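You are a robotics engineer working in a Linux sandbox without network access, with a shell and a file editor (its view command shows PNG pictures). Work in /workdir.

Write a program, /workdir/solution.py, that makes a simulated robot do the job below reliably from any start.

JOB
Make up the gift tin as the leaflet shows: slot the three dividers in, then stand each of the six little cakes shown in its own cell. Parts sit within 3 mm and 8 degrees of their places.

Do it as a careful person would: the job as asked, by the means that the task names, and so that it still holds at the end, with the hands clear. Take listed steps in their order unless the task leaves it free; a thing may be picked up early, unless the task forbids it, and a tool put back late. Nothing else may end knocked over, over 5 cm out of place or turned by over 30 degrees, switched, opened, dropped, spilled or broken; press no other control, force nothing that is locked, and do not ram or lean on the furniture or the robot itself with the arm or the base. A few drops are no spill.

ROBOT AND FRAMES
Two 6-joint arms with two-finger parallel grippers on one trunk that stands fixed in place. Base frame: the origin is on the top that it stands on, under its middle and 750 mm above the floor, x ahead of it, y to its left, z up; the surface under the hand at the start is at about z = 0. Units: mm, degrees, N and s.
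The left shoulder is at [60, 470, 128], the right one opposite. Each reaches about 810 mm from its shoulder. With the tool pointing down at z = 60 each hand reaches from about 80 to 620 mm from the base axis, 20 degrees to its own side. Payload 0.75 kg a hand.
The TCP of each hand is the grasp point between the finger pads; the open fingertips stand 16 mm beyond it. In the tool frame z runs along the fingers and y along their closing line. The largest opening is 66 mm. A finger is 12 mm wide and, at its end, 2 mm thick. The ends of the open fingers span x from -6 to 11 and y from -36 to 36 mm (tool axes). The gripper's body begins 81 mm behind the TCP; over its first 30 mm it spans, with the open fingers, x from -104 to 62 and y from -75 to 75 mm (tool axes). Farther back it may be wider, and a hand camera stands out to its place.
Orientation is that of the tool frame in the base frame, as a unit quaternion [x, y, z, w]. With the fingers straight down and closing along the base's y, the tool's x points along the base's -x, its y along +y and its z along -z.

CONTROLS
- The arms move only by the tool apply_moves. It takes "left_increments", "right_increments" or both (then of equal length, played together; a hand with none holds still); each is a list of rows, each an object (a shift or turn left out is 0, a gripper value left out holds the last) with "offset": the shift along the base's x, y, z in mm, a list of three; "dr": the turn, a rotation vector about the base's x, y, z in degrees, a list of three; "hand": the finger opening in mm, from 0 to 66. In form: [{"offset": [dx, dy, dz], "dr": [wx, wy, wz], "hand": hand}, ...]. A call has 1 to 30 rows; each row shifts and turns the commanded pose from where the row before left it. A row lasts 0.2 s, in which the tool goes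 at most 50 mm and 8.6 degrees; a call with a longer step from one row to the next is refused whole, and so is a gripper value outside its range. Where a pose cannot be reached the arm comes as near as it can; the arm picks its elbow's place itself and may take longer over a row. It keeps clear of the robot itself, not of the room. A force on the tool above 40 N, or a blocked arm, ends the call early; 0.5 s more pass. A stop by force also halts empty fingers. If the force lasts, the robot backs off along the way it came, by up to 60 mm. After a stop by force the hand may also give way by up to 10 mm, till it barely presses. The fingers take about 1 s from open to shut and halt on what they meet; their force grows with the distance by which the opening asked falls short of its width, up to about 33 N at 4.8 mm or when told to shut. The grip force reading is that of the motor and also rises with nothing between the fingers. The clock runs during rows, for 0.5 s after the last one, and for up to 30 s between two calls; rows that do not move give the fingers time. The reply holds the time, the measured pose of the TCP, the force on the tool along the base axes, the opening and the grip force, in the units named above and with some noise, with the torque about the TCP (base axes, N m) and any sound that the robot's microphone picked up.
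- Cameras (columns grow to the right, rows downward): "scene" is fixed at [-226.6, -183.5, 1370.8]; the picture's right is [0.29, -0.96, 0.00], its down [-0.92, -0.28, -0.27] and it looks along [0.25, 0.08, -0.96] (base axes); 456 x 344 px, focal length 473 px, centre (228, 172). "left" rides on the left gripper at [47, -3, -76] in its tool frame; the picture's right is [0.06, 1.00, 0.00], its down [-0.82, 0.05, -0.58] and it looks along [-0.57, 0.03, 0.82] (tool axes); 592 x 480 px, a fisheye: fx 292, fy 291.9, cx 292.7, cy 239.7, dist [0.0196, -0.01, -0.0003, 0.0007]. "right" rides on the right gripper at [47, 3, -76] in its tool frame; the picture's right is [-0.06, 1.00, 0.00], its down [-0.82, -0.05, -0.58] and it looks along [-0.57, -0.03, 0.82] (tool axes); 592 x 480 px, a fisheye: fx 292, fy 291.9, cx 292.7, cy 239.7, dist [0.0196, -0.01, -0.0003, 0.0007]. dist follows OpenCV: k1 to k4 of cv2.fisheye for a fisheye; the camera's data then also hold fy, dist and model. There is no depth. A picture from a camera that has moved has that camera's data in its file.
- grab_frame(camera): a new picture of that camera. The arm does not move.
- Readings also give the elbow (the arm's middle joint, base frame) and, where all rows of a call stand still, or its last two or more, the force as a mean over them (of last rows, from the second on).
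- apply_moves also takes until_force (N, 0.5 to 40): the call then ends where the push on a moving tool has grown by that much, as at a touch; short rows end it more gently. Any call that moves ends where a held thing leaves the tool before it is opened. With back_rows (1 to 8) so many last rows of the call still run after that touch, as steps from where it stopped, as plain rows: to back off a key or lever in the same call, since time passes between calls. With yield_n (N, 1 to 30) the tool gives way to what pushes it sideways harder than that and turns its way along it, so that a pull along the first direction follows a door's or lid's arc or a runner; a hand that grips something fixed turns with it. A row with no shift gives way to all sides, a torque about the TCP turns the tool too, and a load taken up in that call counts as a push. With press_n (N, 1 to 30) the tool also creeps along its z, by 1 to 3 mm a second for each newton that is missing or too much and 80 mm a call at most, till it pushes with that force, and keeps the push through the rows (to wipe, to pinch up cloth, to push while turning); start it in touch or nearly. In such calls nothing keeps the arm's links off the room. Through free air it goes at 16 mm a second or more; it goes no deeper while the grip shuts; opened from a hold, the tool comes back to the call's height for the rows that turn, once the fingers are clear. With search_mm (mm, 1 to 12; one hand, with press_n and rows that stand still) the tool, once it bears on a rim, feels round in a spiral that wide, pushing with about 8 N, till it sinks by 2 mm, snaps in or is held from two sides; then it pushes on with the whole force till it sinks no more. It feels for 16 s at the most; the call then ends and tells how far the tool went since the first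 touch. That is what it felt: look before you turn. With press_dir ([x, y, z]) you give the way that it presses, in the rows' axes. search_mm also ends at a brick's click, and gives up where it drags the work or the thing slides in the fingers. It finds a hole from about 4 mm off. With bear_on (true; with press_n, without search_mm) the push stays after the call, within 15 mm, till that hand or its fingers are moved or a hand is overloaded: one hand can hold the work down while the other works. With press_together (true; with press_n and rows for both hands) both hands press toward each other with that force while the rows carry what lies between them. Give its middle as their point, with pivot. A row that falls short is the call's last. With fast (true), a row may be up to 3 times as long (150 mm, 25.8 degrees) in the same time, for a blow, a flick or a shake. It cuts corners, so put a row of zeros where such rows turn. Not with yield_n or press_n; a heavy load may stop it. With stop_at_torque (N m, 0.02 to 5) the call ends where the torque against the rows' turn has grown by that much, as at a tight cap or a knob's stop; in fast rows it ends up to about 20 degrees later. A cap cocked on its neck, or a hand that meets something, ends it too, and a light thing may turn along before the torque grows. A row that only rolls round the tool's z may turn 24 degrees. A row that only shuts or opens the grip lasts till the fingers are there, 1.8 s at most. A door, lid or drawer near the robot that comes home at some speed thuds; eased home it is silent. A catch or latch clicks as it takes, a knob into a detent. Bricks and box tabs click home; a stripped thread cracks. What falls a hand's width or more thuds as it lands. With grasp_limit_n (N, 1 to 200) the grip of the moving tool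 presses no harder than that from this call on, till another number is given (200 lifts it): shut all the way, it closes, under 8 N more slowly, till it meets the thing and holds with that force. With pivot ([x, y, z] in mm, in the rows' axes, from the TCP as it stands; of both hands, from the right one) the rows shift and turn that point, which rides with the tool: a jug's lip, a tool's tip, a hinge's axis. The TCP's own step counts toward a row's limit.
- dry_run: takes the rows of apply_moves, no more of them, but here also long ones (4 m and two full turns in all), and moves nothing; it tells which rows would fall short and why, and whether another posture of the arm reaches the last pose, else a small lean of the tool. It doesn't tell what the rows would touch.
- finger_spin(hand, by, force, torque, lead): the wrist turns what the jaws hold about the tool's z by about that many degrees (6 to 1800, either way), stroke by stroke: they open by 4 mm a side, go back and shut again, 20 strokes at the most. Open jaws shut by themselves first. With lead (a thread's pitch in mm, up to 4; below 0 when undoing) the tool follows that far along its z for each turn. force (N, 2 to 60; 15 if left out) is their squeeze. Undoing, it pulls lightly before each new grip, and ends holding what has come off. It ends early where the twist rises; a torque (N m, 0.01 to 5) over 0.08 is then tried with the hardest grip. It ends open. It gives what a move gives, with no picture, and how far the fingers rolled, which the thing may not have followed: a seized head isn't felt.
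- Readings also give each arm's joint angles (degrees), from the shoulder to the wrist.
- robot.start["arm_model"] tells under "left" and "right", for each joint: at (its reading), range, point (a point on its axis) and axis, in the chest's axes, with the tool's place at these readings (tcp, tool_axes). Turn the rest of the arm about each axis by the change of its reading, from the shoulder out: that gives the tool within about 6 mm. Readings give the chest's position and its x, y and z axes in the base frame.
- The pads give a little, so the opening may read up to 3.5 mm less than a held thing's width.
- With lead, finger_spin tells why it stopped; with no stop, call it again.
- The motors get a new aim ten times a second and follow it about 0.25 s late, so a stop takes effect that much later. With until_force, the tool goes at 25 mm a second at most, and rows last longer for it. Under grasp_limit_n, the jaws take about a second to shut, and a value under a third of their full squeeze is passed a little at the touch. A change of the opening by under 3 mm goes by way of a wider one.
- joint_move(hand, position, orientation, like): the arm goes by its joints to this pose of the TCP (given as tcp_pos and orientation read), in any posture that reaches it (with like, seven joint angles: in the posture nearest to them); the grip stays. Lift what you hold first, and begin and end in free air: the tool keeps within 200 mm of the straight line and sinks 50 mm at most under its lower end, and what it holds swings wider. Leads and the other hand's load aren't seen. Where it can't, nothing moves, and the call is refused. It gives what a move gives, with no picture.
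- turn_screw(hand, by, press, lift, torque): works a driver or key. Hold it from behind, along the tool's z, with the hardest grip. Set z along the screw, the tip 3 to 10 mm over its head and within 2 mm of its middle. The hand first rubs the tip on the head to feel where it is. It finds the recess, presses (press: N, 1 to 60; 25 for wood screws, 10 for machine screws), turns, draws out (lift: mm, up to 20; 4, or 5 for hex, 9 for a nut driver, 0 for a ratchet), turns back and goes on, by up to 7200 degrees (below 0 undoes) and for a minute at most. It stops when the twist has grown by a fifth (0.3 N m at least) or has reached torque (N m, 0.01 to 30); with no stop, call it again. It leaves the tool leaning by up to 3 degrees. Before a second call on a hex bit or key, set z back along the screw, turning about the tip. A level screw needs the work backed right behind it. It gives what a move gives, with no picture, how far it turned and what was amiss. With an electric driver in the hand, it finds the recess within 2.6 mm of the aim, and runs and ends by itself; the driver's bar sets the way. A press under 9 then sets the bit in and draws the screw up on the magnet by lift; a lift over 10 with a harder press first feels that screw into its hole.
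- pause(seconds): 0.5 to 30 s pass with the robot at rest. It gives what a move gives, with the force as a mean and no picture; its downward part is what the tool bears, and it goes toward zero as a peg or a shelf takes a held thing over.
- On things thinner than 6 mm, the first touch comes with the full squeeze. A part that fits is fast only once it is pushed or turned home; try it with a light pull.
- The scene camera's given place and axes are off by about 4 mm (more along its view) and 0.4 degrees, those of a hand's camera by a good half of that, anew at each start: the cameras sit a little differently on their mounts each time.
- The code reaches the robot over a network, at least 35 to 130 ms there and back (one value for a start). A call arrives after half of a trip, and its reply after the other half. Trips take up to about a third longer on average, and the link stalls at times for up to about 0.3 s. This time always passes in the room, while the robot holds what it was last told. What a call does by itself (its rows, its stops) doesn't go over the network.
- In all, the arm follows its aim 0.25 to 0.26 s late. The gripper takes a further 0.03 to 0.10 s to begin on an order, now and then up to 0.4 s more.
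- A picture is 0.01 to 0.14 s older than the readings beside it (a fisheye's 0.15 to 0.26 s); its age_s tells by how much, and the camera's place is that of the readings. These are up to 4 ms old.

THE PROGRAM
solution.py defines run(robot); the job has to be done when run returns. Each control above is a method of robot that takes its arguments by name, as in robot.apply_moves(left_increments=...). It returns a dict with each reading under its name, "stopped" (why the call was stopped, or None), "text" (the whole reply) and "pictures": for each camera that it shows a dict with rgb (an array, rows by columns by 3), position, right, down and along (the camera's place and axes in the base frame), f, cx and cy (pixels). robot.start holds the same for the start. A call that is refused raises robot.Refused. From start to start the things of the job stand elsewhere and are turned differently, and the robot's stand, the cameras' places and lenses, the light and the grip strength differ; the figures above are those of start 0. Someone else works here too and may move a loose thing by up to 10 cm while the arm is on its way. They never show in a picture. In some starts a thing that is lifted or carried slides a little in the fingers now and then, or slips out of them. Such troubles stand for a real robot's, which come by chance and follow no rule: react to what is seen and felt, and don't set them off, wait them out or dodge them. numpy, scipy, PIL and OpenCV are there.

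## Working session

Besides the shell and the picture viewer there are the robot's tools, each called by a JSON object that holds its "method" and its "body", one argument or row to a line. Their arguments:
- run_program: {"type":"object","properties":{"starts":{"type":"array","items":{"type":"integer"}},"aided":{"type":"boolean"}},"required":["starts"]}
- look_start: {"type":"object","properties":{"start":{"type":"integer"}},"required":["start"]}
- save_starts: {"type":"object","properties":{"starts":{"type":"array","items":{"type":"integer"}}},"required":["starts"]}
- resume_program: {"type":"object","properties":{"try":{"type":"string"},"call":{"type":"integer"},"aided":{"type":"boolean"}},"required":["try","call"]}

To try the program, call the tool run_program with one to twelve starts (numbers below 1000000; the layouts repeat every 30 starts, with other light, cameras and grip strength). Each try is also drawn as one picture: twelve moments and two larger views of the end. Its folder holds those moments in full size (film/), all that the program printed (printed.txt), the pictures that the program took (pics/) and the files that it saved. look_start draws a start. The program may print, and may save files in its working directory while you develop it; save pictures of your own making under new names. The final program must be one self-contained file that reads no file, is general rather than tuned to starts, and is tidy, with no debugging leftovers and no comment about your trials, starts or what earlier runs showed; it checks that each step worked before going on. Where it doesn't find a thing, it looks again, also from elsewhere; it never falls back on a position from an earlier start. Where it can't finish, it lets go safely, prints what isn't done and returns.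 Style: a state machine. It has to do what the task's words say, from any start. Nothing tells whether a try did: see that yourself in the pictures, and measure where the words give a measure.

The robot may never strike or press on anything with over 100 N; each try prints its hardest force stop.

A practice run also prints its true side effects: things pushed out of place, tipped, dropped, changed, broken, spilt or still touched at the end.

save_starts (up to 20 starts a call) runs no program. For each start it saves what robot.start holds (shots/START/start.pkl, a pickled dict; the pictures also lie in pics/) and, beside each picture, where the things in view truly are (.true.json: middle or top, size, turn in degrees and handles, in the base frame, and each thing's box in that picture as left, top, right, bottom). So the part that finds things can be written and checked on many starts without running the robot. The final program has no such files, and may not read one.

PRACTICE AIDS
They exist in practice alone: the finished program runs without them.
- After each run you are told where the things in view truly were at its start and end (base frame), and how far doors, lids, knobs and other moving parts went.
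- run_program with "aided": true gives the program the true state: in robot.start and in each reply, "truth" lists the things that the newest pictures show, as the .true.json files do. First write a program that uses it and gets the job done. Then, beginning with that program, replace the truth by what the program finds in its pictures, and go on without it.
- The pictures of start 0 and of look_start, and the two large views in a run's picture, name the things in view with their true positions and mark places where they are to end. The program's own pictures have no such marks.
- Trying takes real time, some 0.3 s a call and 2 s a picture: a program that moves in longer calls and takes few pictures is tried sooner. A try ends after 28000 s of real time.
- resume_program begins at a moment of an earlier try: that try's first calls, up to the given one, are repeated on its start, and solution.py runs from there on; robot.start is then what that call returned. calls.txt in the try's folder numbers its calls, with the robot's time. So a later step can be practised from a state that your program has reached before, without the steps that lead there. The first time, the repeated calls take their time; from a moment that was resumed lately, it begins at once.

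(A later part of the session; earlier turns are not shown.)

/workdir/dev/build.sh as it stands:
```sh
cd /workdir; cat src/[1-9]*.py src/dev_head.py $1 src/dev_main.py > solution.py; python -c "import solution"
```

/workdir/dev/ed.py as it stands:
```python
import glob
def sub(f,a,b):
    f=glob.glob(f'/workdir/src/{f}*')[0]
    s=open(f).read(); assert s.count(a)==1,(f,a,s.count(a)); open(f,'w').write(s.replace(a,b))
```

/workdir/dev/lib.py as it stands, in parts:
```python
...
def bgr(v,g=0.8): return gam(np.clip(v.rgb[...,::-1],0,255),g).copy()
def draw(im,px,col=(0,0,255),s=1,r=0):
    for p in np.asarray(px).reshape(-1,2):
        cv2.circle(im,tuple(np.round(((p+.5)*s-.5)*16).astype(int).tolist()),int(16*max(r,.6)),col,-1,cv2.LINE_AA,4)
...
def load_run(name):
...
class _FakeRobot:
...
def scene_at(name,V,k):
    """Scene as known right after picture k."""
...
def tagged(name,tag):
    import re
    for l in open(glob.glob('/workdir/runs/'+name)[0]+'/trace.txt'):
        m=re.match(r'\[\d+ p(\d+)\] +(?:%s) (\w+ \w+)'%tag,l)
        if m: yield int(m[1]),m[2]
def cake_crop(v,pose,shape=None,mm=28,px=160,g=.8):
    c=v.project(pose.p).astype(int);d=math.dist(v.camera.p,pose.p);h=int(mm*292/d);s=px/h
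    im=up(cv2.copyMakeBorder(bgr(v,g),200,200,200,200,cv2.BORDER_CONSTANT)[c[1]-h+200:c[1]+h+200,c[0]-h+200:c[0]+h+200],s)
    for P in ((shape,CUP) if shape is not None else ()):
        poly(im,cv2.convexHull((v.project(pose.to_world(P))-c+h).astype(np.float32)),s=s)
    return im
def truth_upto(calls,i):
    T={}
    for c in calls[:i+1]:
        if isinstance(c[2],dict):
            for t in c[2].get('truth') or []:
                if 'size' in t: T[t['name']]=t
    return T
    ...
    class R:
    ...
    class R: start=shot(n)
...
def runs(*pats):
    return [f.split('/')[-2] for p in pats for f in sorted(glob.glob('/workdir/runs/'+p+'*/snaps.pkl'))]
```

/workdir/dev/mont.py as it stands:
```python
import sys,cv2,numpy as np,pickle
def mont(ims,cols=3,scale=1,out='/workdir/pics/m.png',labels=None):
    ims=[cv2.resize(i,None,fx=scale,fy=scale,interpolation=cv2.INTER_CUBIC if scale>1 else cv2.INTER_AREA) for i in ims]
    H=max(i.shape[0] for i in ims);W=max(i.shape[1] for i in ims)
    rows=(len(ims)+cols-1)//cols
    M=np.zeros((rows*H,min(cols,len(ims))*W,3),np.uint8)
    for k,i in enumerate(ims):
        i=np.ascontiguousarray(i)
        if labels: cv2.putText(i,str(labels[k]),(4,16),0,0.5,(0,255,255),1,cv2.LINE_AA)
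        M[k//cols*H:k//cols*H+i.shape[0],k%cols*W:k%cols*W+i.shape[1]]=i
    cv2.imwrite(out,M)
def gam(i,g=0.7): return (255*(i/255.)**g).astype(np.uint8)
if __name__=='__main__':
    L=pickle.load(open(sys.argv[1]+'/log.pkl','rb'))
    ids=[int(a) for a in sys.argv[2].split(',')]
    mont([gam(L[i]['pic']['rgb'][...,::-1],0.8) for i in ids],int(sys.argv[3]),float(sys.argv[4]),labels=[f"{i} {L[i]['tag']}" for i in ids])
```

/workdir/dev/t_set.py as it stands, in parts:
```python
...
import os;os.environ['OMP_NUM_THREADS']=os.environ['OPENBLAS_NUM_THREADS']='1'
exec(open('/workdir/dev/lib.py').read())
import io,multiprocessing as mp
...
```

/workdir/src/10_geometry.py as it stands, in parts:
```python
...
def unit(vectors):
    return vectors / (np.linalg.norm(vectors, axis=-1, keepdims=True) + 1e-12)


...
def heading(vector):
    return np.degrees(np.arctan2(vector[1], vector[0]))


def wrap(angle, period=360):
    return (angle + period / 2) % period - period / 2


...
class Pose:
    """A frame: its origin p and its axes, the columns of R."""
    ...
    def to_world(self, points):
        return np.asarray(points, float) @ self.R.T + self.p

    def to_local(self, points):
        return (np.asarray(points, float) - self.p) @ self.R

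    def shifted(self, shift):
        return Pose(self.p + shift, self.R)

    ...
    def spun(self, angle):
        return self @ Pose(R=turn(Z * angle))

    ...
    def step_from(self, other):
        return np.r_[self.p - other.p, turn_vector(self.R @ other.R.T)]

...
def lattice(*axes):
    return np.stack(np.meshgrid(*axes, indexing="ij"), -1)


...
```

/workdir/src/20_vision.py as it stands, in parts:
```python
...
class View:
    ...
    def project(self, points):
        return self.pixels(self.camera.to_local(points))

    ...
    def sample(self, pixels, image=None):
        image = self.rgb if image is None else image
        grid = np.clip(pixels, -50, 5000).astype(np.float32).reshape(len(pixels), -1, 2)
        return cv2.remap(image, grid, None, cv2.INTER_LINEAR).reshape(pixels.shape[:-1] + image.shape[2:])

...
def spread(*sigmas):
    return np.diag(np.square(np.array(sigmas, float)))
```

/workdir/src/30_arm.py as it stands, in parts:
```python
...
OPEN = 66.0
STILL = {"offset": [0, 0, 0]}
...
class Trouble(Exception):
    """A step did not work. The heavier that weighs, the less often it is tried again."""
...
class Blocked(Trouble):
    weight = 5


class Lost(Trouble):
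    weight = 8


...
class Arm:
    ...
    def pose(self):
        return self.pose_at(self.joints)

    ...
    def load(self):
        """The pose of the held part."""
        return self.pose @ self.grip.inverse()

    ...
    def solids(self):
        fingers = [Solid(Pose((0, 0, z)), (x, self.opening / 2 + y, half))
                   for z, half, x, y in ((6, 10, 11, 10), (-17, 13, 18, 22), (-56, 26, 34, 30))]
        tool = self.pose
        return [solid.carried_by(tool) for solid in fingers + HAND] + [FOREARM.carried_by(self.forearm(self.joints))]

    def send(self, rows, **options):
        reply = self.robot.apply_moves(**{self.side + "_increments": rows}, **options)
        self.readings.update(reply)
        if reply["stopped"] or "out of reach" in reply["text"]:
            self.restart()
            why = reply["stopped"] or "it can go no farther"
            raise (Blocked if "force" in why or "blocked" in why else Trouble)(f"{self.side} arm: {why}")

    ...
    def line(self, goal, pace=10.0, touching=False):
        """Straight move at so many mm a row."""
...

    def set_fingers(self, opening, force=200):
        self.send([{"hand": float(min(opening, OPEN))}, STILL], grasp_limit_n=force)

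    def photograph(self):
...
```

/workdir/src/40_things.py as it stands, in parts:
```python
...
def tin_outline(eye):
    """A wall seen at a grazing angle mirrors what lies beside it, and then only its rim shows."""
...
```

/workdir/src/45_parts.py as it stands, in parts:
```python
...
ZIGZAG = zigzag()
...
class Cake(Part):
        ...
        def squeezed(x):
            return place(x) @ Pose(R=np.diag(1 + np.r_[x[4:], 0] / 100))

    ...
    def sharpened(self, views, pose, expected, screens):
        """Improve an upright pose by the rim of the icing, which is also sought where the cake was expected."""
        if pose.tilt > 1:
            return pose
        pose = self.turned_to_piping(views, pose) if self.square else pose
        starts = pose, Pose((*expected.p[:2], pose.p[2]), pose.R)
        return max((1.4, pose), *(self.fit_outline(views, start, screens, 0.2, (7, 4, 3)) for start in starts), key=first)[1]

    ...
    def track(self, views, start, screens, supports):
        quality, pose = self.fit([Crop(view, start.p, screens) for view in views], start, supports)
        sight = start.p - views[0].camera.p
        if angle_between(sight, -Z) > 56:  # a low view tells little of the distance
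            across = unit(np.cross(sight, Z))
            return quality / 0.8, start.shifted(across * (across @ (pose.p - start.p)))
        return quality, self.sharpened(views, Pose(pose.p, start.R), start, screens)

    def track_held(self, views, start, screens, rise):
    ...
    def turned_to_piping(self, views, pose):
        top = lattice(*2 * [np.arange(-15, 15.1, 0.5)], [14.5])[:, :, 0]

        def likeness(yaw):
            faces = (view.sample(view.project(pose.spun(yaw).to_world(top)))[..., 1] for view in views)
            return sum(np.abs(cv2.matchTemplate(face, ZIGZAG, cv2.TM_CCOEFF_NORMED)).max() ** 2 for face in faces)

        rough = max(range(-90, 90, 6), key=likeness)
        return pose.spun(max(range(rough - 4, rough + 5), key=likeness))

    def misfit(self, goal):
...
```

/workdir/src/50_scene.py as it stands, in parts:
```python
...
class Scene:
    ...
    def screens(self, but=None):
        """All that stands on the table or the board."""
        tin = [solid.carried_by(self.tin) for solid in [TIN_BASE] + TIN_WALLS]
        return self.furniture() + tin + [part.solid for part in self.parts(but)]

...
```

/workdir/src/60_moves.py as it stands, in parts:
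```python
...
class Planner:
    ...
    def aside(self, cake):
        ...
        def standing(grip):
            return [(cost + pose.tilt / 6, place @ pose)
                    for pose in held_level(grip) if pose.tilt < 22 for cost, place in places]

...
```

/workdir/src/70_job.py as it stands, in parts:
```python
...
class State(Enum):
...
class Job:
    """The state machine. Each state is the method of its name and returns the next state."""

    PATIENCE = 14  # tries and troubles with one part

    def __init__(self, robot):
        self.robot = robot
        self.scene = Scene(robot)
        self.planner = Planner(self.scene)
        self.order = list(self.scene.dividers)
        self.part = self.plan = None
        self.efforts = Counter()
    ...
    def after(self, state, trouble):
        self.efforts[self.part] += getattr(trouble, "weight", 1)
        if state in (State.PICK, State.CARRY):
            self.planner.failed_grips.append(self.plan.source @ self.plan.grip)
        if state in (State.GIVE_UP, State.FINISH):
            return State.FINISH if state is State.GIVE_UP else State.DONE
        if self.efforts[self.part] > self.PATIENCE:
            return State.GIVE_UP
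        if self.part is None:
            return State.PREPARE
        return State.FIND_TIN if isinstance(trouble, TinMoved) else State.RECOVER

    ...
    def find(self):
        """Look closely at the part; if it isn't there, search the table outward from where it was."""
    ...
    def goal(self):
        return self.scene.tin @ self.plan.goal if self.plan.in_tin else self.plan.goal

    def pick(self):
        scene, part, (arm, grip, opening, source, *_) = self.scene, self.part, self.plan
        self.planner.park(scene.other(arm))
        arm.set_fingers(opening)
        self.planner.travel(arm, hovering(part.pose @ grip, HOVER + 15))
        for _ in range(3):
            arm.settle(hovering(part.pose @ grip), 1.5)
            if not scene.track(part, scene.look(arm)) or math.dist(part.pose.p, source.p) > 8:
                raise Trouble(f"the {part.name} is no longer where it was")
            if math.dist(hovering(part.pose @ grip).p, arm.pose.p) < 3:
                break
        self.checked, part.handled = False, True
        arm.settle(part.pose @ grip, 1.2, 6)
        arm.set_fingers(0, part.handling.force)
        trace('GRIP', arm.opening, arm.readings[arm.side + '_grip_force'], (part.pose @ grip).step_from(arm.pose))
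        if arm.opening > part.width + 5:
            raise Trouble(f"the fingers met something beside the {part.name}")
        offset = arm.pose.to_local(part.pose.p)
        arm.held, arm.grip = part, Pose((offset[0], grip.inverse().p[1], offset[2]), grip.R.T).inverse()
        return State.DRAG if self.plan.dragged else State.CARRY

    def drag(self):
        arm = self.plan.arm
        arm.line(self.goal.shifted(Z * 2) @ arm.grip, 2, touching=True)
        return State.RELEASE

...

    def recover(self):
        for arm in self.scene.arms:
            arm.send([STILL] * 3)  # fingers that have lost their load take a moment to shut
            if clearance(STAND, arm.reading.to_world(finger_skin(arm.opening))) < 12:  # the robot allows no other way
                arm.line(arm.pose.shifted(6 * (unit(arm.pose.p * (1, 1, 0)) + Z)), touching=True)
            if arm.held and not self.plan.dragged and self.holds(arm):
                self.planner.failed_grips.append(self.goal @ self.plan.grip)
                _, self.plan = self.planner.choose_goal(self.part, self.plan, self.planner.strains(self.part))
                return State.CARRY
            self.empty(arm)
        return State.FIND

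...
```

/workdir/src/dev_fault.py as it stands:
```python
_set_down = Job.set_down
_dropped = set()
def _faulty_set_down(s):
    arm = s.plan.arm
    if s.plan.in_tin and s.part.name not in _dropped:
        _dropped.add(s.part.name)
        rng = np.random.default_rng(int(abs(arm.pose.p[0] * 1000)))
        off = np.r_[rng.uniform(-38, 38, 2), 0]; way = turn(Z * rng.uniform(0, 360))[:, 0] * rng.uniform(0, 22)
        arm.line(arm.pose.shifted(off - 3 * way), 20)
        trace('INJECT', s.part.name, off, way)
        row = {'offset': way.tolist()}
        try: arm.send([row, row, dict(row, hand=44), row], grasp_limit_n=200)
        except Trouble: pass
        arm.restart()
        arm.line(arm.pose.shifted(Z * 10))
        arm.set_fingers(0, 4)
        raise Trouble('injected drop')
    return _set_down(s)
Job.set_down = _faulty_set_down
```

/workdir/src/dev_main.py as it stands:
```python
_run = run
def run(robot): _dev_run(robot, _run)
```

```bash
cd /workdir/dev && cat > e.py <<'E'
from ed import sub
sub('30','''    def set_fingers(self, opening, force=200):
        self.send([{"hand": float(min(opening, OPEN))}, STILL], grasp_limit_n=force)
''','''    def open_to(self, opening):
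        self.send([{"hand": float(min(opening, OPEN))}, STILL])

    def shut(self, force):
        self.send([{"hand": 0.0}, STILL], grasp_limit_n=force)
''')
s=open('/workdir/src/70_job.py').read().replace('arm.set_fingers(0, part','arm.shut(part').replace('set_fingers','open_to');open('/workdir/src/70_job.py','w').write(s)
sub('70','''        arm = self.plan.arm
        arm.line(self.goal.shifted(Z * 2) @ arm.grip, 2, touching=True)
''','''        """Take a cake along loosely; if its top were squeezed, it would spring out."""
        arm = self.plan.arm
        if arm.opening < 8:
            raise Trouble(f"the fingers missed the {self.part.name}")
        arm.open_to(arm.opening + 3)
        way = (self.goal.p - arm.load.p) * (1, 1, 0)
        arm.line(arm.pose.shifted(way + 2 * unit(way)), 2, touching=True)
''')
sub('70','(State.PICK, State.CARRY):','(State.PICK, State.DRAG, State.CARRY):')
sub('dev_fault',', grasp_limit_n=200','')
sub('dev_fault','''        arm.line(arm.pose.shifted(Z * 10))
        arm.set_fingers(0, 4)''','''        try: arm.line(arm.pose.shifted(Z * 10))
        except Trouble: pass
        arm.shut(4)''')
E
python e.py && cd .. && sh dev/build.sh src/dev_fault.py; grep -n "" runs/038_start12/trace.txt | sed -n '/\[227 p66\] PLAN/,/TROUBLE/p' | cut -c1-200; grep "" runs/038_start2/trace.txt | sed -n '/\[303 p81\] PLAN/,/\[328 p86\] TROUBLE/p' | grep -v look | cut -c1-200
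```

```text
522:[227 p66] PLAN right <319.8 -29.2 36.2 y-179.2 t180.0> 35 <323.8 -29.7 36.0 y-104.8 t180.0> <323.0 -32.7 28.0 y0.2 t0.0>
523:[227 p66] STATE PICK pink fondant
524:[233 p67] look r [-0.1 0.1 0.0 0.2 -0.3 0.2 -0.0 0.0 0.0] [12 84] [12 96]
525:[233 p67]   outline [-0.5 1.3 -0.0 -3.3 -2.2 -9.4] [43] [130]
526:[233 p67]   outline [0.9 0.2 -0.0 -1.5 -5.8 -6.9] [60] [130]
527:[233 p67]  track pink fondant <317.6 -29.1 27.7 y-161.6 t0.0> [0.9 0.2 -0.5 0.0 0.0 -87.5] 1.24
528:[237 p68] look r [-0.2 0.0 0.0 0.6 0.0 0.2 0.1 0.0 0.0] [51 97] [51 151]
529:[237 p68]   outline [0.0 1.3 -0.0 -0.4 -1.3 -4.7] [44] [130]
530:[237 p68]   outline [-1.5 -0.9 -0.0 0.4 -2.5 -5.9] [51] [130]
531:[237 p68]  track pink fondant <316.0 -32.4 27.8 y143.4 t0.0> [-1.5 -3.3 0.2 0.0 0.0 -55.0] 1.25
532:[237 p68] TROUBLE out of the right arm's reach
[303 p81] PLAN right <263.1 26.9 43.7 y-78.5 t180.0> 39 <261.2 15.7 43.7 y-78.5 t180.0> <261.8 12.7 28.2 y26.5 t113.3>
[303 p81] STATE PICK chocolate truffle
[311 p82]  track chocolate truffle <263.0 24.8 29.2 y26.5 t113.3> [-0.7 0.9 0.9 0.0 0.0 0.0] 1.25
[315 p83]  track chocolate truffle <262.6 26.0 25.1 y26.5 t113.3> [-0.4 1.3 -4.0 0.0 0.0 0.0] 0.68
[315 p83] TROUBLE the chocolate truffle is no longer where it was
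[315 p83] STATE RECOVER chocolate truffle
[319 p83] STATE FIND chocolate truffle
[320 p83]  aim left [263.0 24.8 29.2] 4.95 <272.6 54.2 121.0 y75.0 t175.0> True
[322 p84]   outline [-0.7 0.3 -0.0 0.0 -0.2 -0.6] [34] [92]
[322 p84]   outline [-1.3 0.1 -0.0 0.0 -0.1 -0.5] [34] [92]
[322 p84]   cake chocolate truffle 1 0.687/0 0.652/26 0.091/134 -0.109/103 0.528/119 0.786/112 0.859/112 0.764/116 0.859/112 0.675/149
[322 p84]  locate chocolate truffle <263.0 24.8 29.2 y26.5 t113.3> -> <263.9 24.4 29.1 y28.9 t112.3> 1.23
[322 p84]  aim left [263.9 24.4 29.1] 5.40 <233.6 18.0 121.0 y-165.0 t175.0> True
[324 p85]   outline [-0.7 0.3 -0.0 -0.0 0.9 0.2] [30 12] [94 106]
[324 p85]   outline [-1.2 -0.2 0.0 -0.0 0.5 -0.0] [27 14] [94 106]
[324 p85]   cake chocolate truffle 2 0.743/0 0.717/5 0.569/105 0.579/113 0.746/116 0.880/115 0.873/113 0.726/103 0.882/114 0.802/124
[324 p85]  locate chocolate truffle <263.9 24.4 29.1 y28.9 t112.3> -> <263.6 24.2 29.0 y25.4 t113.8> 1.26
[324 p85]   outline [-1.3 -0.5 0.0 -0.5 -2.1 -0.6] [80] [103]
[324 p85]   outline [-0.7 -0.3 -0.0 -0.5 -2.0 -0.9] [77] [103]
[324 p85]   cake lemon fondant 1 0.985/0
[324 p85]  locate lemon fondant <362.6 -262.8 24.0 y-0.1 t0.0> -> <361.9 -263.2 23.9 y-0.6 t0.0> 1.41
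[324 p85]   outline [-0.5 0.3 -0.1 -0.0 -4.3 -3.3] [84 102] [85 105]
[324 p85]   outline [0.0 -0.1 -0.0 -0.0 -4.3 -3.3] [84 102] [85 105]
[324 p85]   cake coconut ball 2 0.907/0 0.879/3 0.735/60 0.757/71 0.853/3 0.852/3 0.846/9 0.738/52
[324 p85]   outline [0.1 -0.0 -0.2 -0.0 -4.2 -3.3] [86 102] [87 105]
[324 p85]  locate coconut ball <395.7 -16.4 24.0 y-0.0 t0.0> -> <395.7 -16.5 24.0 y-0.0 t0.0> 1.30
[324 p85]   outline [-0.3 0.1 -0.0 -0.0 -1.7 -2.1] [96] [96]
[324 p85]   outline [-0.0 -0.1 -0.0 -0.0 -1.7 -2.1] [96] [96]
[324 p85]   cake green macaron 1 1.022/0
[324 p85]  locate green macaron <193.3 7.0 24.0 y-0.0 t0.0> -> <193.3 6.9 24.0 y-0.0 t0.0> 1.46
[324 p85]   outline [0.4 2.0 -0.0 0.0 0.1 0.5] [75] [122]
[324 p85]   outline [-0.2 0.2 0.0 0.0 0.4 1.0] [75] [122]
[324 p85]   cake purple macaron 1 0.972/0 0.941/2 0.815/82 0.899/50 0.838/78 0.726/91 0.787/41 0.731/64
[324 p85]  locate purple macaron <218.3 -128.3 23.8 y0.0 t0.0> -> <218.1 -128.4 23.8 y0.0 t0.0> 1.39
[324 p85]   outline [0.1 -0.0 0.0 -0.0 -3.6 -2.3] [70 92] [112 116]
[324 p85]   outline [-0.1 -0.1 0.0 -0.0 -3.5 -2.3] [70 89] [112 116]
[324 p85]   cake raspberry dome 2 0.983/0
[324 p85]  locate raspberry dome <274.2 -114.4 24.1 y-0.0 t0.0> -> <274.1 -114.6 24.1 y-0.0 t0.0> 1.40
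[324 p85] STATE CHECK_FIT chocolate truffle
[324 p85] MISFIT chocolate truffle 58.33 <-57.1 11.7 1.0 y25.5 t113.8>
[324 p85] STATE CHOOSE_GRIP chocolate truffle
[324 p85]  choose chocolate truffle inf
[324 p85]  choose chocolate truffle 21.29
[324 p85] PLAN left <263.6 24.2 40.9 y100.4 t165.0> 39 <113.2 174.8 28.9 y172.0 t180.0> <110.1 175.3 17.4 y122.9 t116.9>
[324 p85] STATE PICK chocolate truffle
[328 p86]  track chocolate truffle <263.6 23.3 27.4 y25.4 t113.8> [-0.0 -0.9 -1.6 0.0 0.0 0.0] 0.96
[328 p86] TROUBLE the chocolate truffle is no longer where it was
```

```bash
cd /workdir/dev && cat > e.py <<'E'
from ed import sub
sub('45','''        top = lattice(*2 * [np.arange(-15, 15.1, 0.5)], [14.5])[:, :, 0]

        def likeness(yaw):
            faces = (view.sample(view.project(pose.spun(yaw).to_world(top)))[..., 1] for view in views)
            return sum(np.abs(cv2.matchTemplate(face, ZIGZAG, cv2.TM_CCOEFF_NORMED)).max() ** 2 for face in faces)

        rough = max(range(-90, 90, 6), key=likeness)
        return pose.spun(max(range(rough - 4, rough + 5), key=likeness))
''','''        """Turn a fondant's pose to match its piping, which the fingers may have squeezed."""
        top = lattice(*2 * [np.arange(-15, 15.1, 0.5)], [14.5])[:, :, 0]

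        def likeness(option):
            yaw, width = option
            faces = (view.sample(view.project(pose.spun(yaw).to_world(top * (1, width, 1))))[..., 1] for view in views)
            return sum(np.abs(cv2.matchTemplate(face, ZIGZAG, cv2.TM_CCOEFF_NORMED)).max() ** 2 for face in faces)

        widths = (0.82, 0.88, 0.94, 1, 1.06) if self.handled else (1,)
        rough, _ = max(itertools.product(range(-90, 90, 6), widths), key=likeness)
        return pose.spun(max(itertools.product(range(rough - 4, rough + 5), widths), key=likeness)[0])
''')
sub('45','''        return quality, self.sharpened(views, Pose(pose.p, start.R), start, screens)
''','''        pose = self.sharpened(views, Pose(pose.p, start.R), start, screens)
        return quality / (0.8 if start.tilt > 5 else 1), pose
''')
sub('70','''math.dist(part.pose.p, source.p) > 8:''','''np.linalg.norm(part.pose.step_from(source)) > 10:''')
sub('60','if pose.tilt < 22 for','if pose.tilt < 28 for')
sub('70','PATIENCE = 14','PATIENCE = 18')
sub('30','weight = 5','weight = 6')
sub('30','weight = 8','weight = 10')
E
python e.py && cd .. && cat > dev/t.py <<'E'
exec(open("/workdir/dev/lib.py").read())
E=[]
for name in runs('038','037','035','033'):
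    calls,V=load_run(name);o=[]
    for k,n in tagged(name,'MISFIT'):
        if 'fondant' not in n: continue
        sc=scene_at(name,V,k);c=sc.by[n];T=truth_upto(calls,V[k].call);t=T[n+' cake']
        if t['tilt']>3 or math.dist(c.pose.p,sc.tin.p)>90: continue
        r=[]
        for c.handled in (False,True):
            q,p=c.find([V[k]],c.pose,sc.screens(c),sc.solids(c))
            r.append(wrap(heading(p.R[:,0])-heading(sc.board.R[:,0])-t['yaw']-90,180))
        E.append(r);o.append('%.0f/%.0f'%tuple(r))
    print(name,*o)
E
python dev/t.py
```

```text
038_start12 -68/-1 -81/-0 -63/0
038_start2 -63/-1 -72/2 -61/1 -61/-0
038_start5
037_start14 -0/-0 0/0
037_start44 1/-0 -0/-1
035_start1 -0/-0 1/1
035_start14
035_start3 0/0 0/0 -0/-1
033_start1 0/0
033_start14
033_start22 0/-0 -0/-0
033_start24 0/-0 1/0 0/0 -0/-1
033_start25 0/0 0/-0 -1/-1
033_start26 -0/-1 0/0 -1/-1
033_start27 0/0 0/0 0/0
033_start28 -1/-1 0/-0
033_start29 1/1 -0/-0 -1/-1 0/0
033_start3 -0/-0 -0/-0 0/0
```

```bash
cd /workdir && sh dev/build.sh src/dev_fault.py
```

```text
(no output)
```

{"method": "run_program", "body": {
  "starts": [2,5,12],
  "aided": true
}}

```text
start 2: the program ran to its end; ended at 1049 s after 365 calls; force stops 0; side effects: none; picture: runs/039_start2/film.png
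truly, at the start (base frame, mm): long divider middle [290.0, 170.0, 21.0], turned -180.0 degrees; short divider middle [290.0, 220.0, 21.0], turned -180.0 degrees; short divider middle [290.0, 270.0, 21.0], turned -180.0 degrees; pink fondant cake middle [92.0, -85.0, 16.0], turned 102.0 degrees; chocolate truffle middle [304.0, -183.0, 25.0], turned 12.0 degrees; green macaron middle [193.0, -3.0, 23.0], turned 158.0 degrees; lemon fondant cake middle [362.0, -272.0, 24.0], turned 90.0 degrees; raspberry dome middle [274.0, -124.0, 24.0], turned -92.0 degrees; coconut ball middle [395.0, -26.0, 25.0], turned -5.0 degrees; apricot dome middle [362.0, -140.0, 24.0], turned 72.0 degrees; purple macaron middle [218.0, -140.0, 23.0], turned 90.0 degrees; gift tin middle [290.0, 5.0, 22.0], turned -90.0 degrees; blue pastry board middle [290.0, 5.0, 9.0], turned -90.0 degrees; gift tin leaflet middle [570.0, -23.0, 133.0], turned -92.0 degrees
truly, at the end (base frame, mm): long divider middle [289.0, 20.0, 25.0], turned 89.0 degrees; short divider middle [287.0, -9.0, 25.0], turned 179.0 degrees; short divider middle [289.0, 49.0, 25.0], turned 179.0 degrees; pink fondant cake middle [247.0, 70.0, 28.0], turned -1.0 degrees; chocolate truffle middle [304.0, -183.0, 25.0], turned 12.0 degrees; green macaron middle [193.0, -3.0, 23.0], turned 158.0 degrees; lemon fondant cake middle [362.0, -272.0, 24.0], turned 90.0 degrees; raspberry dome middle [274.0, -124.0, 24.0], turned -92.0 degrees; coconut ball middle [395.0, -26.0, 25.0], turned -5.0 degrees; apricot dome middle [362.0, -140.0, 24.0], turned 72.0 degrees; purple macaron middle [218.0, -140.0, 23.0], turned 90.0 degrees; gift tin middle [288.0, 20.0, 22.0], turned -91.0 degrees
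carry: left arm: stopped in row 12 (left hand): the held thing left the tool; the commanded pose is now the measured one
set_down: injected drop
pick: left arm: stopped in row 2 (left hand): the held thing left the tool; the commanded pose is now the measured one
pick: the tin is not where it was
drag: the fingers missed the pink fondant
drag: the fingers missed the pink fondant
pick: the pink fondant is no longer where it was
pick: the pink fondant is no longer where it was
Not done: pink fondant, chocolate truffle, green macaron, lemon fondant, raspberry dome, coconut ball

start 5: the program ran to its end; ended at 2327 s after 873 calls; force stops 0; side effects: none; picture: runs/039_start5/film.png
truly, at the start (base frame, mm): long divider middle [190.0, 170.0, 21.0], turned -180.0 degrees; short divider middle [190.0, 220.0, 21.0], turned -180.0 degrees; short divider middle [190.0, 270.0, 21.0], turned -180.0 degrees; pink fondant cake middle [293.0, -46.0, 24.0], turned 119.0 degrees; chocolate truffle middle [295.0, 29.0, 25.0], turned 20.0 degrees; green macaron middle [262.0, -206.0, 23.0], turned 81.0 degrees; lemon fondant cake middle [204.0, -200.0, 24.0], turned -158.0 degrees; raspberry dome middle [69.0, -104.0, 24.0], turned 87.0 degrees; coconut ball middle [190.0, -272.0, 25.0], turned 99.0 degrees; apricot dome middle [262.0, -140.0, 24.0], turned 72.0 degrees; gift tin leaflet middle [457.0, 64.0, 133.0], turned -87.0 degrees; gift tin middle [190.0, 5.0, 22.0], turned -90.0 degrees; blue pastry board middle [190.0, 5.0, 9.0], turned -90.0 degrees; purple macaron middle [118.0, -140.0, 23.0], turned 90.0 degrees
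truly, at the end (base frame, mm): long divider middle [191.0, -11.0, 25.0], turned 95.0 degrees; short divider middle [189.0, 18.0, 25.0], turned -175.0 degrees; short divider middle [194.0, -41.0, 25.0], turned -175.0 degrees; pink fondant cake middle [216.0, 51.0, 28.0], turned 93.0 degrees; chocolate truffle middle [220.0, -9.0, 29.0], turned -38.0 degrees; green macaron middle [226.0, -68.0, 27.0], turned -102.0 degrees; lemon fondant cake middle [158.0, 45.0, 28.0], turned -86.0 degrees; raspberry dome middle [163.0, -15.0, 28.0], turned 106.0 degrees; coconut ball middle [168.0, -74.0, 29.0], turned -4.0 degrees; apricot dome middle [262.0, -140.0, 24.0], turned 72.0 degrees; purple macaron middle [118.0, -140.0, 23.0], turned 90.0 degrees; gift tin leaflet middle [457.0, 64.0, 133.0], turned -87.0 degrees
truly, parts that move: light switch rocker turns from -7 (shut) to 7 (open) degrees: 7 at the start, 7 to 7 on the way, 7 at the end
set_down: injected drop
set_down: injected drop
set_down: injected drop
set_down: injected drop
set_down: injected drop
set_down: injected drop
pick: the coconut ball is no longer where it was
pick: the coconut ball is no longer where it was
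find: the tin is not where it was
find: the tin is not where it was
The gift tin is made up.

start 12: the program ran to its end; ended at 1437 s after 652 calls; force stops 0; side effects: none; picture: runs/039_start12/film.png
truly, at the start (base frame, mm): long divider middle [290.0, 70.0, 21.0], turned -180.0 degrees; short divider middle [290.0, 120.0, 21.0], turned -180.0 degrees; short divider middle [290.0, 170.0, 21.0], turned -180.0 degrees; pink fondant cake middle [218.0, -372.0, 24.0], turned 108.0 degrees; chocolate truffle middle [105.0, -237.0, 17.0], turned -12.0 degrees; green macaron middle [261.0, -290.0, 23.0], turned 102.0 degrees; lemon fondant cake middle [331.0, -309.0, 24.0], turned 71.0 degrees; raspberry dome middle [166.0, -189.0, 24.0], turned -156.0 degrees; coconut ball middle [290.0, -372.0, 25.0], turned 99.0 degrees; apricot dome middle [362.0, -240.0, 24.0], turned 72.0 degrees; purple macaron middle [218.0, -240.0, 23.0], turned 90.0 degrees; gift tin middle [290.0, -95.0, 22.0], turned -90.0 degrees; door lever middle [726.0, 711.0, 271.0], turned to -0.0 degrees (shut 0.0, open 40.0); blue pastry board middle [290.0, -95.0, 9.0], turned -90.0 degrees; gift tin leaflet middle [569.0, -149.0, 133.0], turned -91.0 degrees
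truly, at the end (base frame, mm): long divider middle [291.0, -103.0, 25.0], turned 91.0 degrees; short divider middle [292.0, -132.0, 25.0], turned 1.0 degrees; short divider middle [291.0, -73.0, 25.0], turned 1.0 degrees; pink fondant cake middle [320.0, -43.0, 28.0], turned 92.0 degrees; chocolate truffle middle [321.0, -103.0, 29.0], turned 169.0 degrees; green macaron middle [322.0, -162.0, 27.0], turned 59.0 degrees; lemon fondant cake middle [260.0, -45.0, 28.0], turned 91.0 degrees; raspberry dome middle [262.0, -104.0, 28.0], turned 140.0 degrees; coconut ball middle [263.0, -163.0, 29.0], turned -10.0 degrees; purple macaron middle [218.0, -240.0, 23.0], turned 90.0 degrees; apricot dome middle [363.0, -242.0, 24.0], turned 72.0 degrees; gift tin middle [292.0, -103.0, 22.0], turned -89.0 degrees; blue pastry board middle [290.0, -95.0, 9.0], turned -90.0 degrees; gift tin leaflet middle [569.0, -149.0, 133.0], turned -91.0 degrees
truly, parts that move: door lever turns from 0 (shut) to 40 (open) degrees: -0 at the start, -0 to -0 on the way, -0 at the end
set_down: injected drop
set_down: injected drop
set_down: injected drop
set_down: injected drop
set_down: the lemon fondant is not in the fingers
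set_down: injected drop
set_down: injected drop
The gift tin is made up.
```

```bash
cd /workdir && sh dev/build.sh; awk '/STATE FIND pink/{f=1} f' runs/039_start2/trace.txt | grep "STATE [DG]\|TROUBLE\|PLAN\|GRIP [0-9]\|MISFIT\|TRUE [pg]\|INJECT" | cut -c1-150 | head -52; echo; awk '/STATE FIND pink/{f=1} f' runs/039_start5/trace.txt | grep "STATE [DG]\|TROUBLE\|PLAN\|GRIP [0-9]\|MISFIT\|TRUE gift\|INJECT" | cut -c1-150 | grep -B4 "TRUE gift"
```

```text
[158 p48] MISFIT pink fondant 271.91 <-228.0 -147.7 -12.2 y9.7 t0.0>
[158 p48] PLAN left <93.8 -73.9 23.8 y-169.9 t180.0> 48 <320.6 75.1 36.0 y-179.5 t180.0> <317.5 75.1 28.0 y0.5 t0.0>
[168 p49] GRIP 29.30 2.60 [-0.6 -1.4 -2.7 -0.2 0.0 -0.1]
[170 p49] TROUBLE left arm: stopped in row 12 (left hand): the held thing left the tool; the commanded pose is now the measured one
[172 p50]    TRUE pink fondant cake [320 6 28] 39 102
[177 p51]    TRUE pink fondant cake [320 7 28] 39 102
[182 p53] MISFIT pink fondant 59.33 <1.6 -59.3 2.3 y126.2 t102.5>
[182 p53] PLAN right <322.7 12.6 40.2 y126.7 t155.0> 35 <217.4 -229.4 33.8 y-30.0 t125.0> <209.6 -224.9 27.9 y150.0 t22.5>
[195 p54] GRIP 29.30 3.60 [0.6 -1.4 -1.6 -0.4 0.1 0.1]
[199 p55]    TRUE pink fondant cake [208 -237 61] -109 20
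[199 p55]    TRUE gift tin [290 9 22] -89 0
[207 p56]    TRUE pink fondant cake [217 -235 24] -107 0
[209 p57] MISFIT pink fondant 319.19 <-106.3 -301.0 -4.1 y-18.4 t0.0>
[209 p57] PLAN right <216.2 -225.2 32.3 y162.5 t165.0> 48 <317.4 77.5 36.4 y-179.0 t165.0> <317.4 77.5 28.0 y1.0 t0.0>
[217 p58] GRIP 29.30 3.40 [-0.2 0.5 -0.0 0.0 0.1 -0.3]
[220 p58] INJECT pink fondant [-31.0 17.1 0.0] [0.7 0.2 0.0]
[223 p58] TROUBLE injected drop
[226 p59]    TRUE pink fondant cake [252 56 28] -5 102
[235 p62] MISFIT pink fondant 70.53 <-69.7 -10.4 3.5 y178.3 t85.8>
[235 p62] PLAN left <249.1 63.7 55.0 y89.0 t180.0> 48 <259.6 74.2 55.0 y89.0 t180.0> <259.7 77.3 31.5 y179.0 t85.8>
[241 p63] TROUBLE left arm: stopped in row 2 (left hand): the held thing left the tool; the commanded pose is now the measured one
[248 p64]    TRUE pink fondant cake [245 56 28] 1 103
[248 p64]    TRUE gift tin [288 9 22] -89 0
[250 p65] MISFIT pink fondant 74.92 <-74.1 -10.5 2.7 y-3.4 t90.7>
[250 p65] PLAN left <249.6 66.5 56.2 y177.8 t180.0> 48 <264.5 77.3 56.2 y177.8 t180.0> <257.9 77.5 30.7 y-2.2 t90.7>
[261 p68] GRIP 30.00 2.40 [0.3 0.1 -0.8 0.1 -0.1 -0.1]
[261 p68] STATE DRAG pink fondant
[268 p69]    TRUE pink fondant cake [249 69 28] -2 103
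[268 p69]    TRUE gift tin [290 20 22] -92 0
[270 p70] MISFIT pink fondant 72.67 <-72.7 -0.9 0.3 y-2.1 t95.1>
[270 p70] PLAN left <245.4 78.2 38.9 y-3.4 t165.0> 35 <122.1 99.8 26.2 y150.0 t125.0> <130.0 95.2 20.2 y-30.0 t25.1>
[274 p71] TROUBLE the tin is not where it was
[289 p75] MISFIT pink fondant 74.39 <-73.5 -11.0 1.6 y-0.9 t93.5>
[289 p75] PLAN left <254.4 78.9 57.3 y177.0 t180.0> 48 <269.4 89.3 57.3 y177.0 t180.0> <262.8 89.7 29.6 y-3.0 t93.5>
[297 p77] GRIP 0.00 2.00 [-0.5 0.5 -1.7 0.1 0.0 -0.2]
[297 p77] STATE DRAG pink fondant
[297 p77] TROUBLE the fingers missed the pink fondant
[304 p78]    TRUE pink fondant cake [249 69 28] -3 103
[306 p79] MISFIT pink fondant 73.96 <-73.2 -10.6 2.1 y-0.5 t94.6>
[306 p79] PLAN left <248.3 79.1 57.9 y-2.6 t180.0> 48 <262.9 89.2 57.9 y-2.6 t180.0> <262.5 89.3 30.1 y-2.6 t94.6>
[312 p80] GRIP 0.00 23.60 [-0.5 0.8 -1.8 0.1 0.2 -0.2]
[312 p80] STATE DRAG pink fondant
[312 p80] TROUBLE the fingers missed the pink fondant
[319 p81]    TRUE pink fondant cake [249 69 28] -1 103
[321 p82] MISFIT pink fondant 73.44 <-72.5 -11.5 0.3 y0.0 t100.6>
[321 p82] PLAN left <248.7 81.5 55.8 y-92.0 t180.0> 48 <262.7 92.5 55.8 y-92.0 t180.0> <262.6 89.4 28.3 y-2.0 t100.6>
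[333 p84] GRIP 19.40 1.90 [0.2 -0.8 -0.6 -0.1 0.1 -0.2]
[333 p84] STATE DRAG pink fondant
[340 p85]    TRUE pink fondant cake [247 70 28] -1 103
[340 p85]    TRUE gift tin [288 20 22] -91 0
[344 p87] MISFIT pink fondant 75.17 <-74.5 -10.2 2.0 y-2.4 t94.2>
[344 p87] PLAN left <245.3 83.4 55.5 y-93.8 t180.0> 48 <261.0 93.2 55.5 y-93.8 t180.0> <260.8 90.1 30.0 y-3.8 t94.2>

[304 p84] MISFIT green macaron 14.55 <12.2 -7.8 0.9 y0.7 t0.0>
[304 p84] PLAN right <235.0 -60.0 54.4 y-135.0 t180.0> 52 <222.9 -52.0 54.4 y-135.0 t180.0> <220.7 -54.2 28.9 y0.0 t0.0>
[310 p85] GRIP 31.10 4.20 [0.1 -1.1 -1.0 -0.2 0.1 -0.1]
[310 p85] STATE DRAG green macaron
[317 p86]    TRUE gift tin [189 5 22] -90 0
--
[405 p104] GRIP 27.30 8.60 [0.0 1.1 0.4 0.1 -0.1 -0.1]
[418 p107] MISFIT lemon fondant 329.14 <133.6 -300.8 -3.6 y61.0 t0.0>
[418 p107] PLAN right <295.0 -234.5 32.4 y-119.6 t180.0> 48 <166.1 64.9 36.0 y179.4 t180.0> <163.0 64.9 28.0 y-0.6 t0.0>
[424 p108] GRIP 27.60 8.70 [-0.8 -0.0 -0.6 -0.1 0.0 0.1]
[450 p113]    TRUE gift tin [190 3 22] -90 0
--
[468 p116] TROUBLE injected drop
[478 p119] MISFIT raspberry dome 38.59 <-3.5 11.0 0.3 y16.5 t102.9>
[478 p119] PLAN left <161.0 6.7 37.4 y106.1 t155.0> 39 <33.1 126.4 27.8 y81.6 t165.0> <33.1 126.4 15.9 y-78.8 t99.8>
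[486 p120] GRIP 32.20 3.90 [0.1 0.4 -0.4 0.3 0.1 0.2]
[489 p121]    TRUE gift tin [189 4 22] -90 0
--
[677 p167] MISFIT coconut ball 37.76 <-5.0 10.9 0.5 y-152.0 t100.7>
[677 p167] PLAN right <159.6 -42.8 54.0 y-152.6 t180.0> 52 <164.4 -53.8 54.0 y-152.6 t180.0> <161.6 -55.2 28.5 y-152.6 t100.7>
[685 p168] GRIP 36.00 3.20 [-0.7 -0.3 0.8 0.0 0.2 -0.1]
[685 p168] STATE DRAG coconut ball
[692 p169]    TRUE gift tin [191 -10 22] -85 0
--
[704 p173] MISFIT coconut ball 39.16 <-6.6 11.5 1.4 y-156.1 t104.4>
[704 p173] PLAN right <163.8 -59.1 54.9 y-152.2 t180.0> 52 <171.2 -70.1 54.9 y-152.2 t180.0> <168.5 -71.5 29.4 y-152.2 t104.4>
[713 p175] GRIP 26.20 4.90 [-0.2 0.3 -1.4 -0.0 0.1 0.1]
[713 p175] STATE DRAG coconut ball
[720 p176]    TRUE gift tin [192 -11 22] -85 0
[722 p177] MISFIT coconut ball 38.84 <-2.1 1.3 0.7 y-152.5 t103.6>
[722 p177] PLAN right <167.0 -71.3 40.6 y-147.8 t165.0> 39 <250.0 -235.5 36.7 y-120.0 t165.0> <250.0 -235.5 24.7 y-120.0 t103.6>
[730 p178] GRIP 32.90 3.50 [-0.0 0.0 -0.1 0.1 0.1 -0.3]
[733 p179]    TRUE gift tin [191 -12 22] -85 0
--
[765 p186] GRIP 32.90 3.70 [-0.4 -0.2 -0.1 0.2 0.2 -0.2]
[778 p189] MISFIT coconut ball 145.75 <11.6 -145.2 -3.8 y-4.7 t0.0>
[778 p189] PLAN right <193.9 -214.0 35.7 y-120.0 t180.0> 52 <170.9 -70.5 39.5 y-130.3 t180.0> <168.9 -72.9 28.0 y-10.3 t0.0>
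[785 p190] GRIP 30.40 5.80 [0.1 -0.7 -0.5 0.0 0.2 -0.2]
[801 p195]    TRUE gift tin [192 -12 22] -85 0
```

```bash
cd /workdir/dev && cat > e.py <<'E'
from ed import sub
sub('70','''        """Take a cake along loosely; if its top were squeezed, it would spring out."""
        arm = self.plan.arm
        if arm.opening < 8:
            raise Trouble(f"the fingers missed the {self.part.name}")
        arm.open_to(arm.opening + 3)
        way = (self.goal.p - arm.load.p) * (1, 1, 0)
        arm.line(arm.pose.shifted(way + 2 * unit(way)), 2, touching=True)
''','''        """Ease a cake off the floor on the way, or the tin would come along."""
        arm = self.plan.arm
        if arm.opening < 8:
            raise Trouble(f"the fingers missed the {self.part.name}")
        self.scene.tin_doubt += spread(5, 5, 2)
        start, way = arm.pose, (self.goal.p - arm.load.p) * (1, 1, 0)
        for shift in (0.3 * way + Z * 4, way + Z * 3):
            arm.line(start.shifted(shift), 2, touching=True)
''')
sub('70','''    def recover(self):
''','''    def recover(self):
        self.scene.tin_doubt += spread(4, 4, 2)
''')
E
python e.py && cd .. && sh dev/build.sh src/dev_fault.py; grep -B4 "TROUBLE the .* no longer" runs/039_start[25]/trace.txt | grep "track\|PLAN" | cut -c1-170; grep -B12 "TROUBLE the lemon fondant is not in" runs/039_start12/trace.txt | cut -c1-170;  grep -B3 "TROUBLE the tin" runs/039_start5/trace.txt | cut -c1-170; grep  "TIN\b" runs/039_start5/trace.txt
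```

```text
runs/039_start2/trace.txt-[344 p87] PLAN left <245.3 83.4 55.5 y-93.8 t180.0> 48 <261.0 93.2 55.5 y-93.8 t180.0> <260.8 90.1 30.0 y-3.8 t94.2>
runs/039_start2/trace.txt-[349 p88]  track pink fondant <246.2 83.3 21.4 y-3.8 t94.2> [1.2 2.9 -8.5 0.0 0.0 0.0] -0.71
runs/039_start2/trace.txt-[357 p90] PLAN left <245.8 76.6 54.6 y103.6 t180.0> 48 <261.2 86.8 54.6 y103.6 t180.0> <260.5 89.8 29.1 y-1.4 t93.3>
runs/039_start2/trace.txt-[362 p91]  track pink fondant <245.7 78.1 24.2 y-1.4 t93.3> [0.7 -1.5 -4.9 0.0 0.0 0.0] 0.89
runs/039_start5/trace.txt-[599 p146] PLAN right <166.1 -41.0 54.3 y-28.4 t180.0> 52 <158.9 -53.6 54.3 y-28.4 t180.0> <161.6 -55.1 32.8 y106.6 t175.3>
runs/039_start5/trace.txt-[604 p147]  track coconut ball <167.0 -44.5 31.2 y106.6 t175.3> [-1.9 -2.0 -1.6 0.0 0.0 0.0] 0.82
runs/039_start5/trace.txt-[637 p158] PLAN right <169.6 -42.1 56.4 y-65.9 t180.0> 52 <160.0 -52.4 56.4 y-65.9 t180.0> <161.3 -55.2 30.9 y114.1 t156.3>
runs/039_start5/trace.txt-[642 p159]  track coconut ball <167.5 -46.0 30.9 y114.1 t156.3> [-3.4 -1.1 0.0 0.0 0.0 0.0] 0.50
[444 p108] HELD lemon fondant 0.00
[444 p108]   outline [-0.1 0.2 0.1 -0.4 0.8 -0.3] [16] [45]
[444 p108]  track lemon fondant <279.1 -5.3 75.7 y0.2 t0.3> [-0.1 0.2 0.1 -0.0 0.0 -0.4] 1.19
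[445 p108] STATE SET_DOWN lemon fondant
[446 p109] look r [-0.0 0.1 -0.0 -0.3 -0.4 -0.2 -0.1 0.1 0.0] [23 47] [26 90]
[446 p109] HELD lemon fondant 0.00
[446 p109]   outline [-0.6 0.2 0.0 0.1 0.5 0.2] [10] [47]
[446 p109]  track lemon fondant <267.5 -37.9 65.1 y-179.3 t0.8> [-0.6 0.2 0.0 0.0 0.0 0.1] 0.71
[447 p110] look r [-0.0 -0.0 0.0 0.1 0.1 -0.0 0.0 -0.0 -0.0] [22 46] [26 89]
[447 p110] HELD lemon fondant 0.00
[447 p110]   outline [-0.7 0.0 0.0 0.1 0.5 -0.0] [9] [46]
[447 p110]  track lemon fondant <267.5 -37.9 65.1 y-179.3 t0.8> [-0.7 0.0 0.0 0.0 0.0 0.1] 0.65
[447 p110] TROUBLE the lemon fondant is not in the fingers
[692 p169]    TRUE coconut ball [162 -59 28] -19 99
[692 p169]    TRUE gift tin [191 -10 22] -85 0
[692 p169] look r [-0.0 0.0 0.3 -0.0 0.0 -0.1 -0.0 0.0 0.0] [69 14] [90 129]
[692 p169] TROUBLE the tin is not where it was
--
[744 p180]  locate coconut ball <250.0 -235.5 24.7 y-120.0 t103.6> -> <250.9 -235.1 24.2 y-123.0 t96.8> 1.37
[744 p180]  aim right [250.9 -235.1 24.2] 2.81 <279.6 -233.6 112.8 y-0.0 t175.0> True
[746 p181] look r [-0.1 -0.1 -0.0 -0.1 -0.1 -0.3 -0.0 -0.0 0.1] [66 9] [83 109]
[746 p181] TROUBLE the tin is not where it was
[5 p3] TIN 0.99 <194.5 4.4 0.0 y0.0 t0.0>
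[692 p169] STATE FIND_TIN coconut ball
[696 p170] TIN 0.81 <198.0 -4.3 0.0 y3.0 t0.0>
[746 p181] STATE FIND_TIN coconut ball
[751 p182] TIN 0.78 <198.1 -7.3 0.0 y3.0 t0.0>
```

```bash
cd /workdir && grep "TRUE coco" runs/039_start5/trace.txt | head -5; cat > dev/t.py <<'E'
exec(open("/workdir/dev/lib.py").read())
ims=[]
name='039_start5';calls,V=load_run(name)
v=V[181];sc=scene_at(name,V,181);im=bgr(v)
for e in tin_outline(sc.tin.to_local(v.camera.p)): draw(im,v.project(sc.tin.to_world(e.points)))
for name,n,ks in (('039_start5','coconut ball',(146,147,158,159)),('039_start2','pink fondant',(62,65,88,91))):
    calls,V=load_run(name)
    for k in ks:
        sc=scene_at(name,V,k+(k in(146,158,62,65)));c=sc.by[n]
        ims.append(cv2.resize(cake_crop(V[k],c.pose,c.flavour.shape,36,120),(240,240)))
cv2.imwrite('pics/m.png',np.hstack([im,np.vstack([np.hstack(ims[:4]),np.hstack(ims[4:])])]))
E
python dev/t.py
```

```text
[570 p136]    TRUE coconut ball [172 -42 28] -8 149
[675 p166]    TRUE coconut ball [157 -44 28] -21 99
[692 p169]    TRUE coconut ball [162 -59 28] -19 99
[720 p176]    TRUE coconut ball [167 -71 28] -49 99
[733 p179]    TRUE coconut ball [251 -233 68] -23 97Traceback (most recent call last):
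  File "/workdir/dev/t.py", line 4, in <module>
    v=V[181];sc=scene_at(name,V,181);im=bgr(v)
                ~~~~~~~~^^^^^^^^^^^^
  File "<string>", line 43, in scene_at
KeyError: 181
```

View /workdir/pics/m.png

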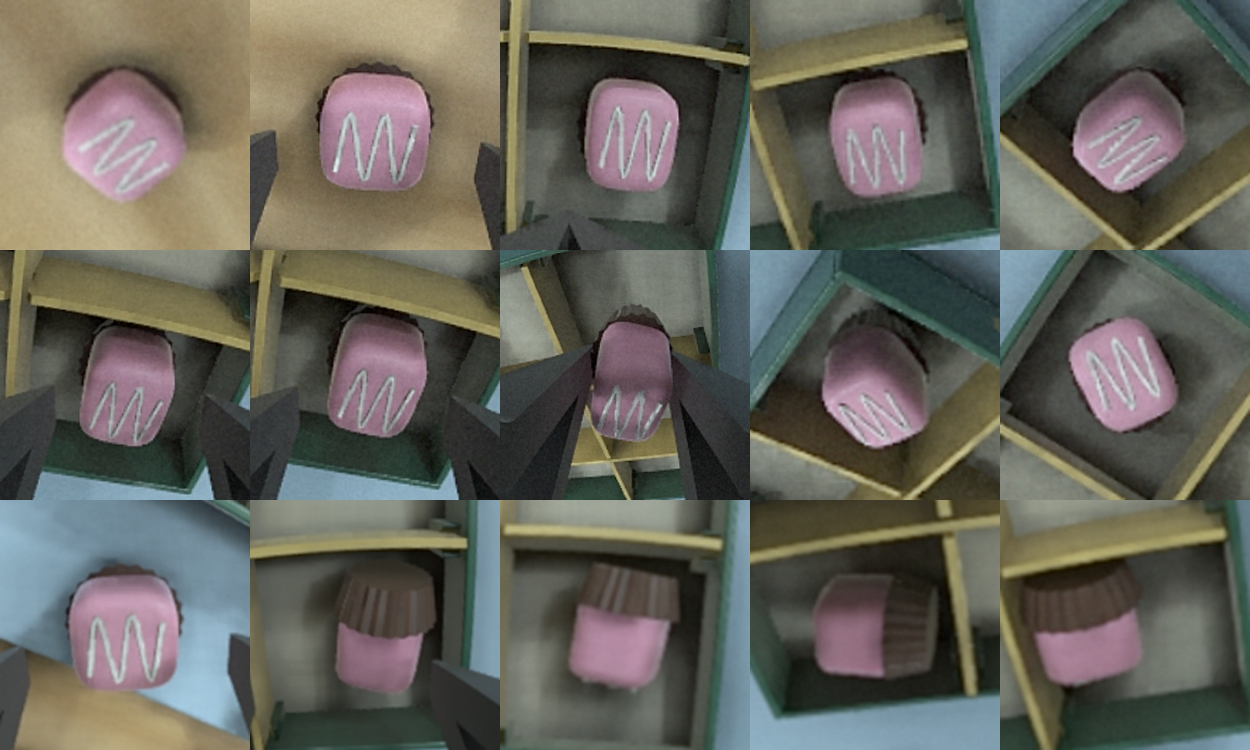

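```bash
cd /workdir && sed -i 's/sc=scene_at(name,V,181)/sc=scene_at(name,V,180)/' dev/t.py && python dev/t.py; grep "p1\(79\|80\|81\|83\)\] look" runs/039_start5/trace.txt
```

```text
[733 p179] look r [0.0 0.0 0.0 -0.1 0.3 -0.1 -0.0 0.0 0.1] [39 0] [41 0]
[744 p180] look r [-0.6 -0.3 0.1 -0.1 0.2 0.1 0.1 0.0 0.0] [88 77] [114 102]
[746 p181] look r [-0.1 -0.1 -0.0 -0.1 -0.1 -0.3 -0.0 -0.0 0.1] [66 9] [83 109]
[753 p183] look r [-3.5 -5.5 1.5 0.0 -0.0 -0.1 -0.0 0.1 0.0] [92 194] [112 312]
```

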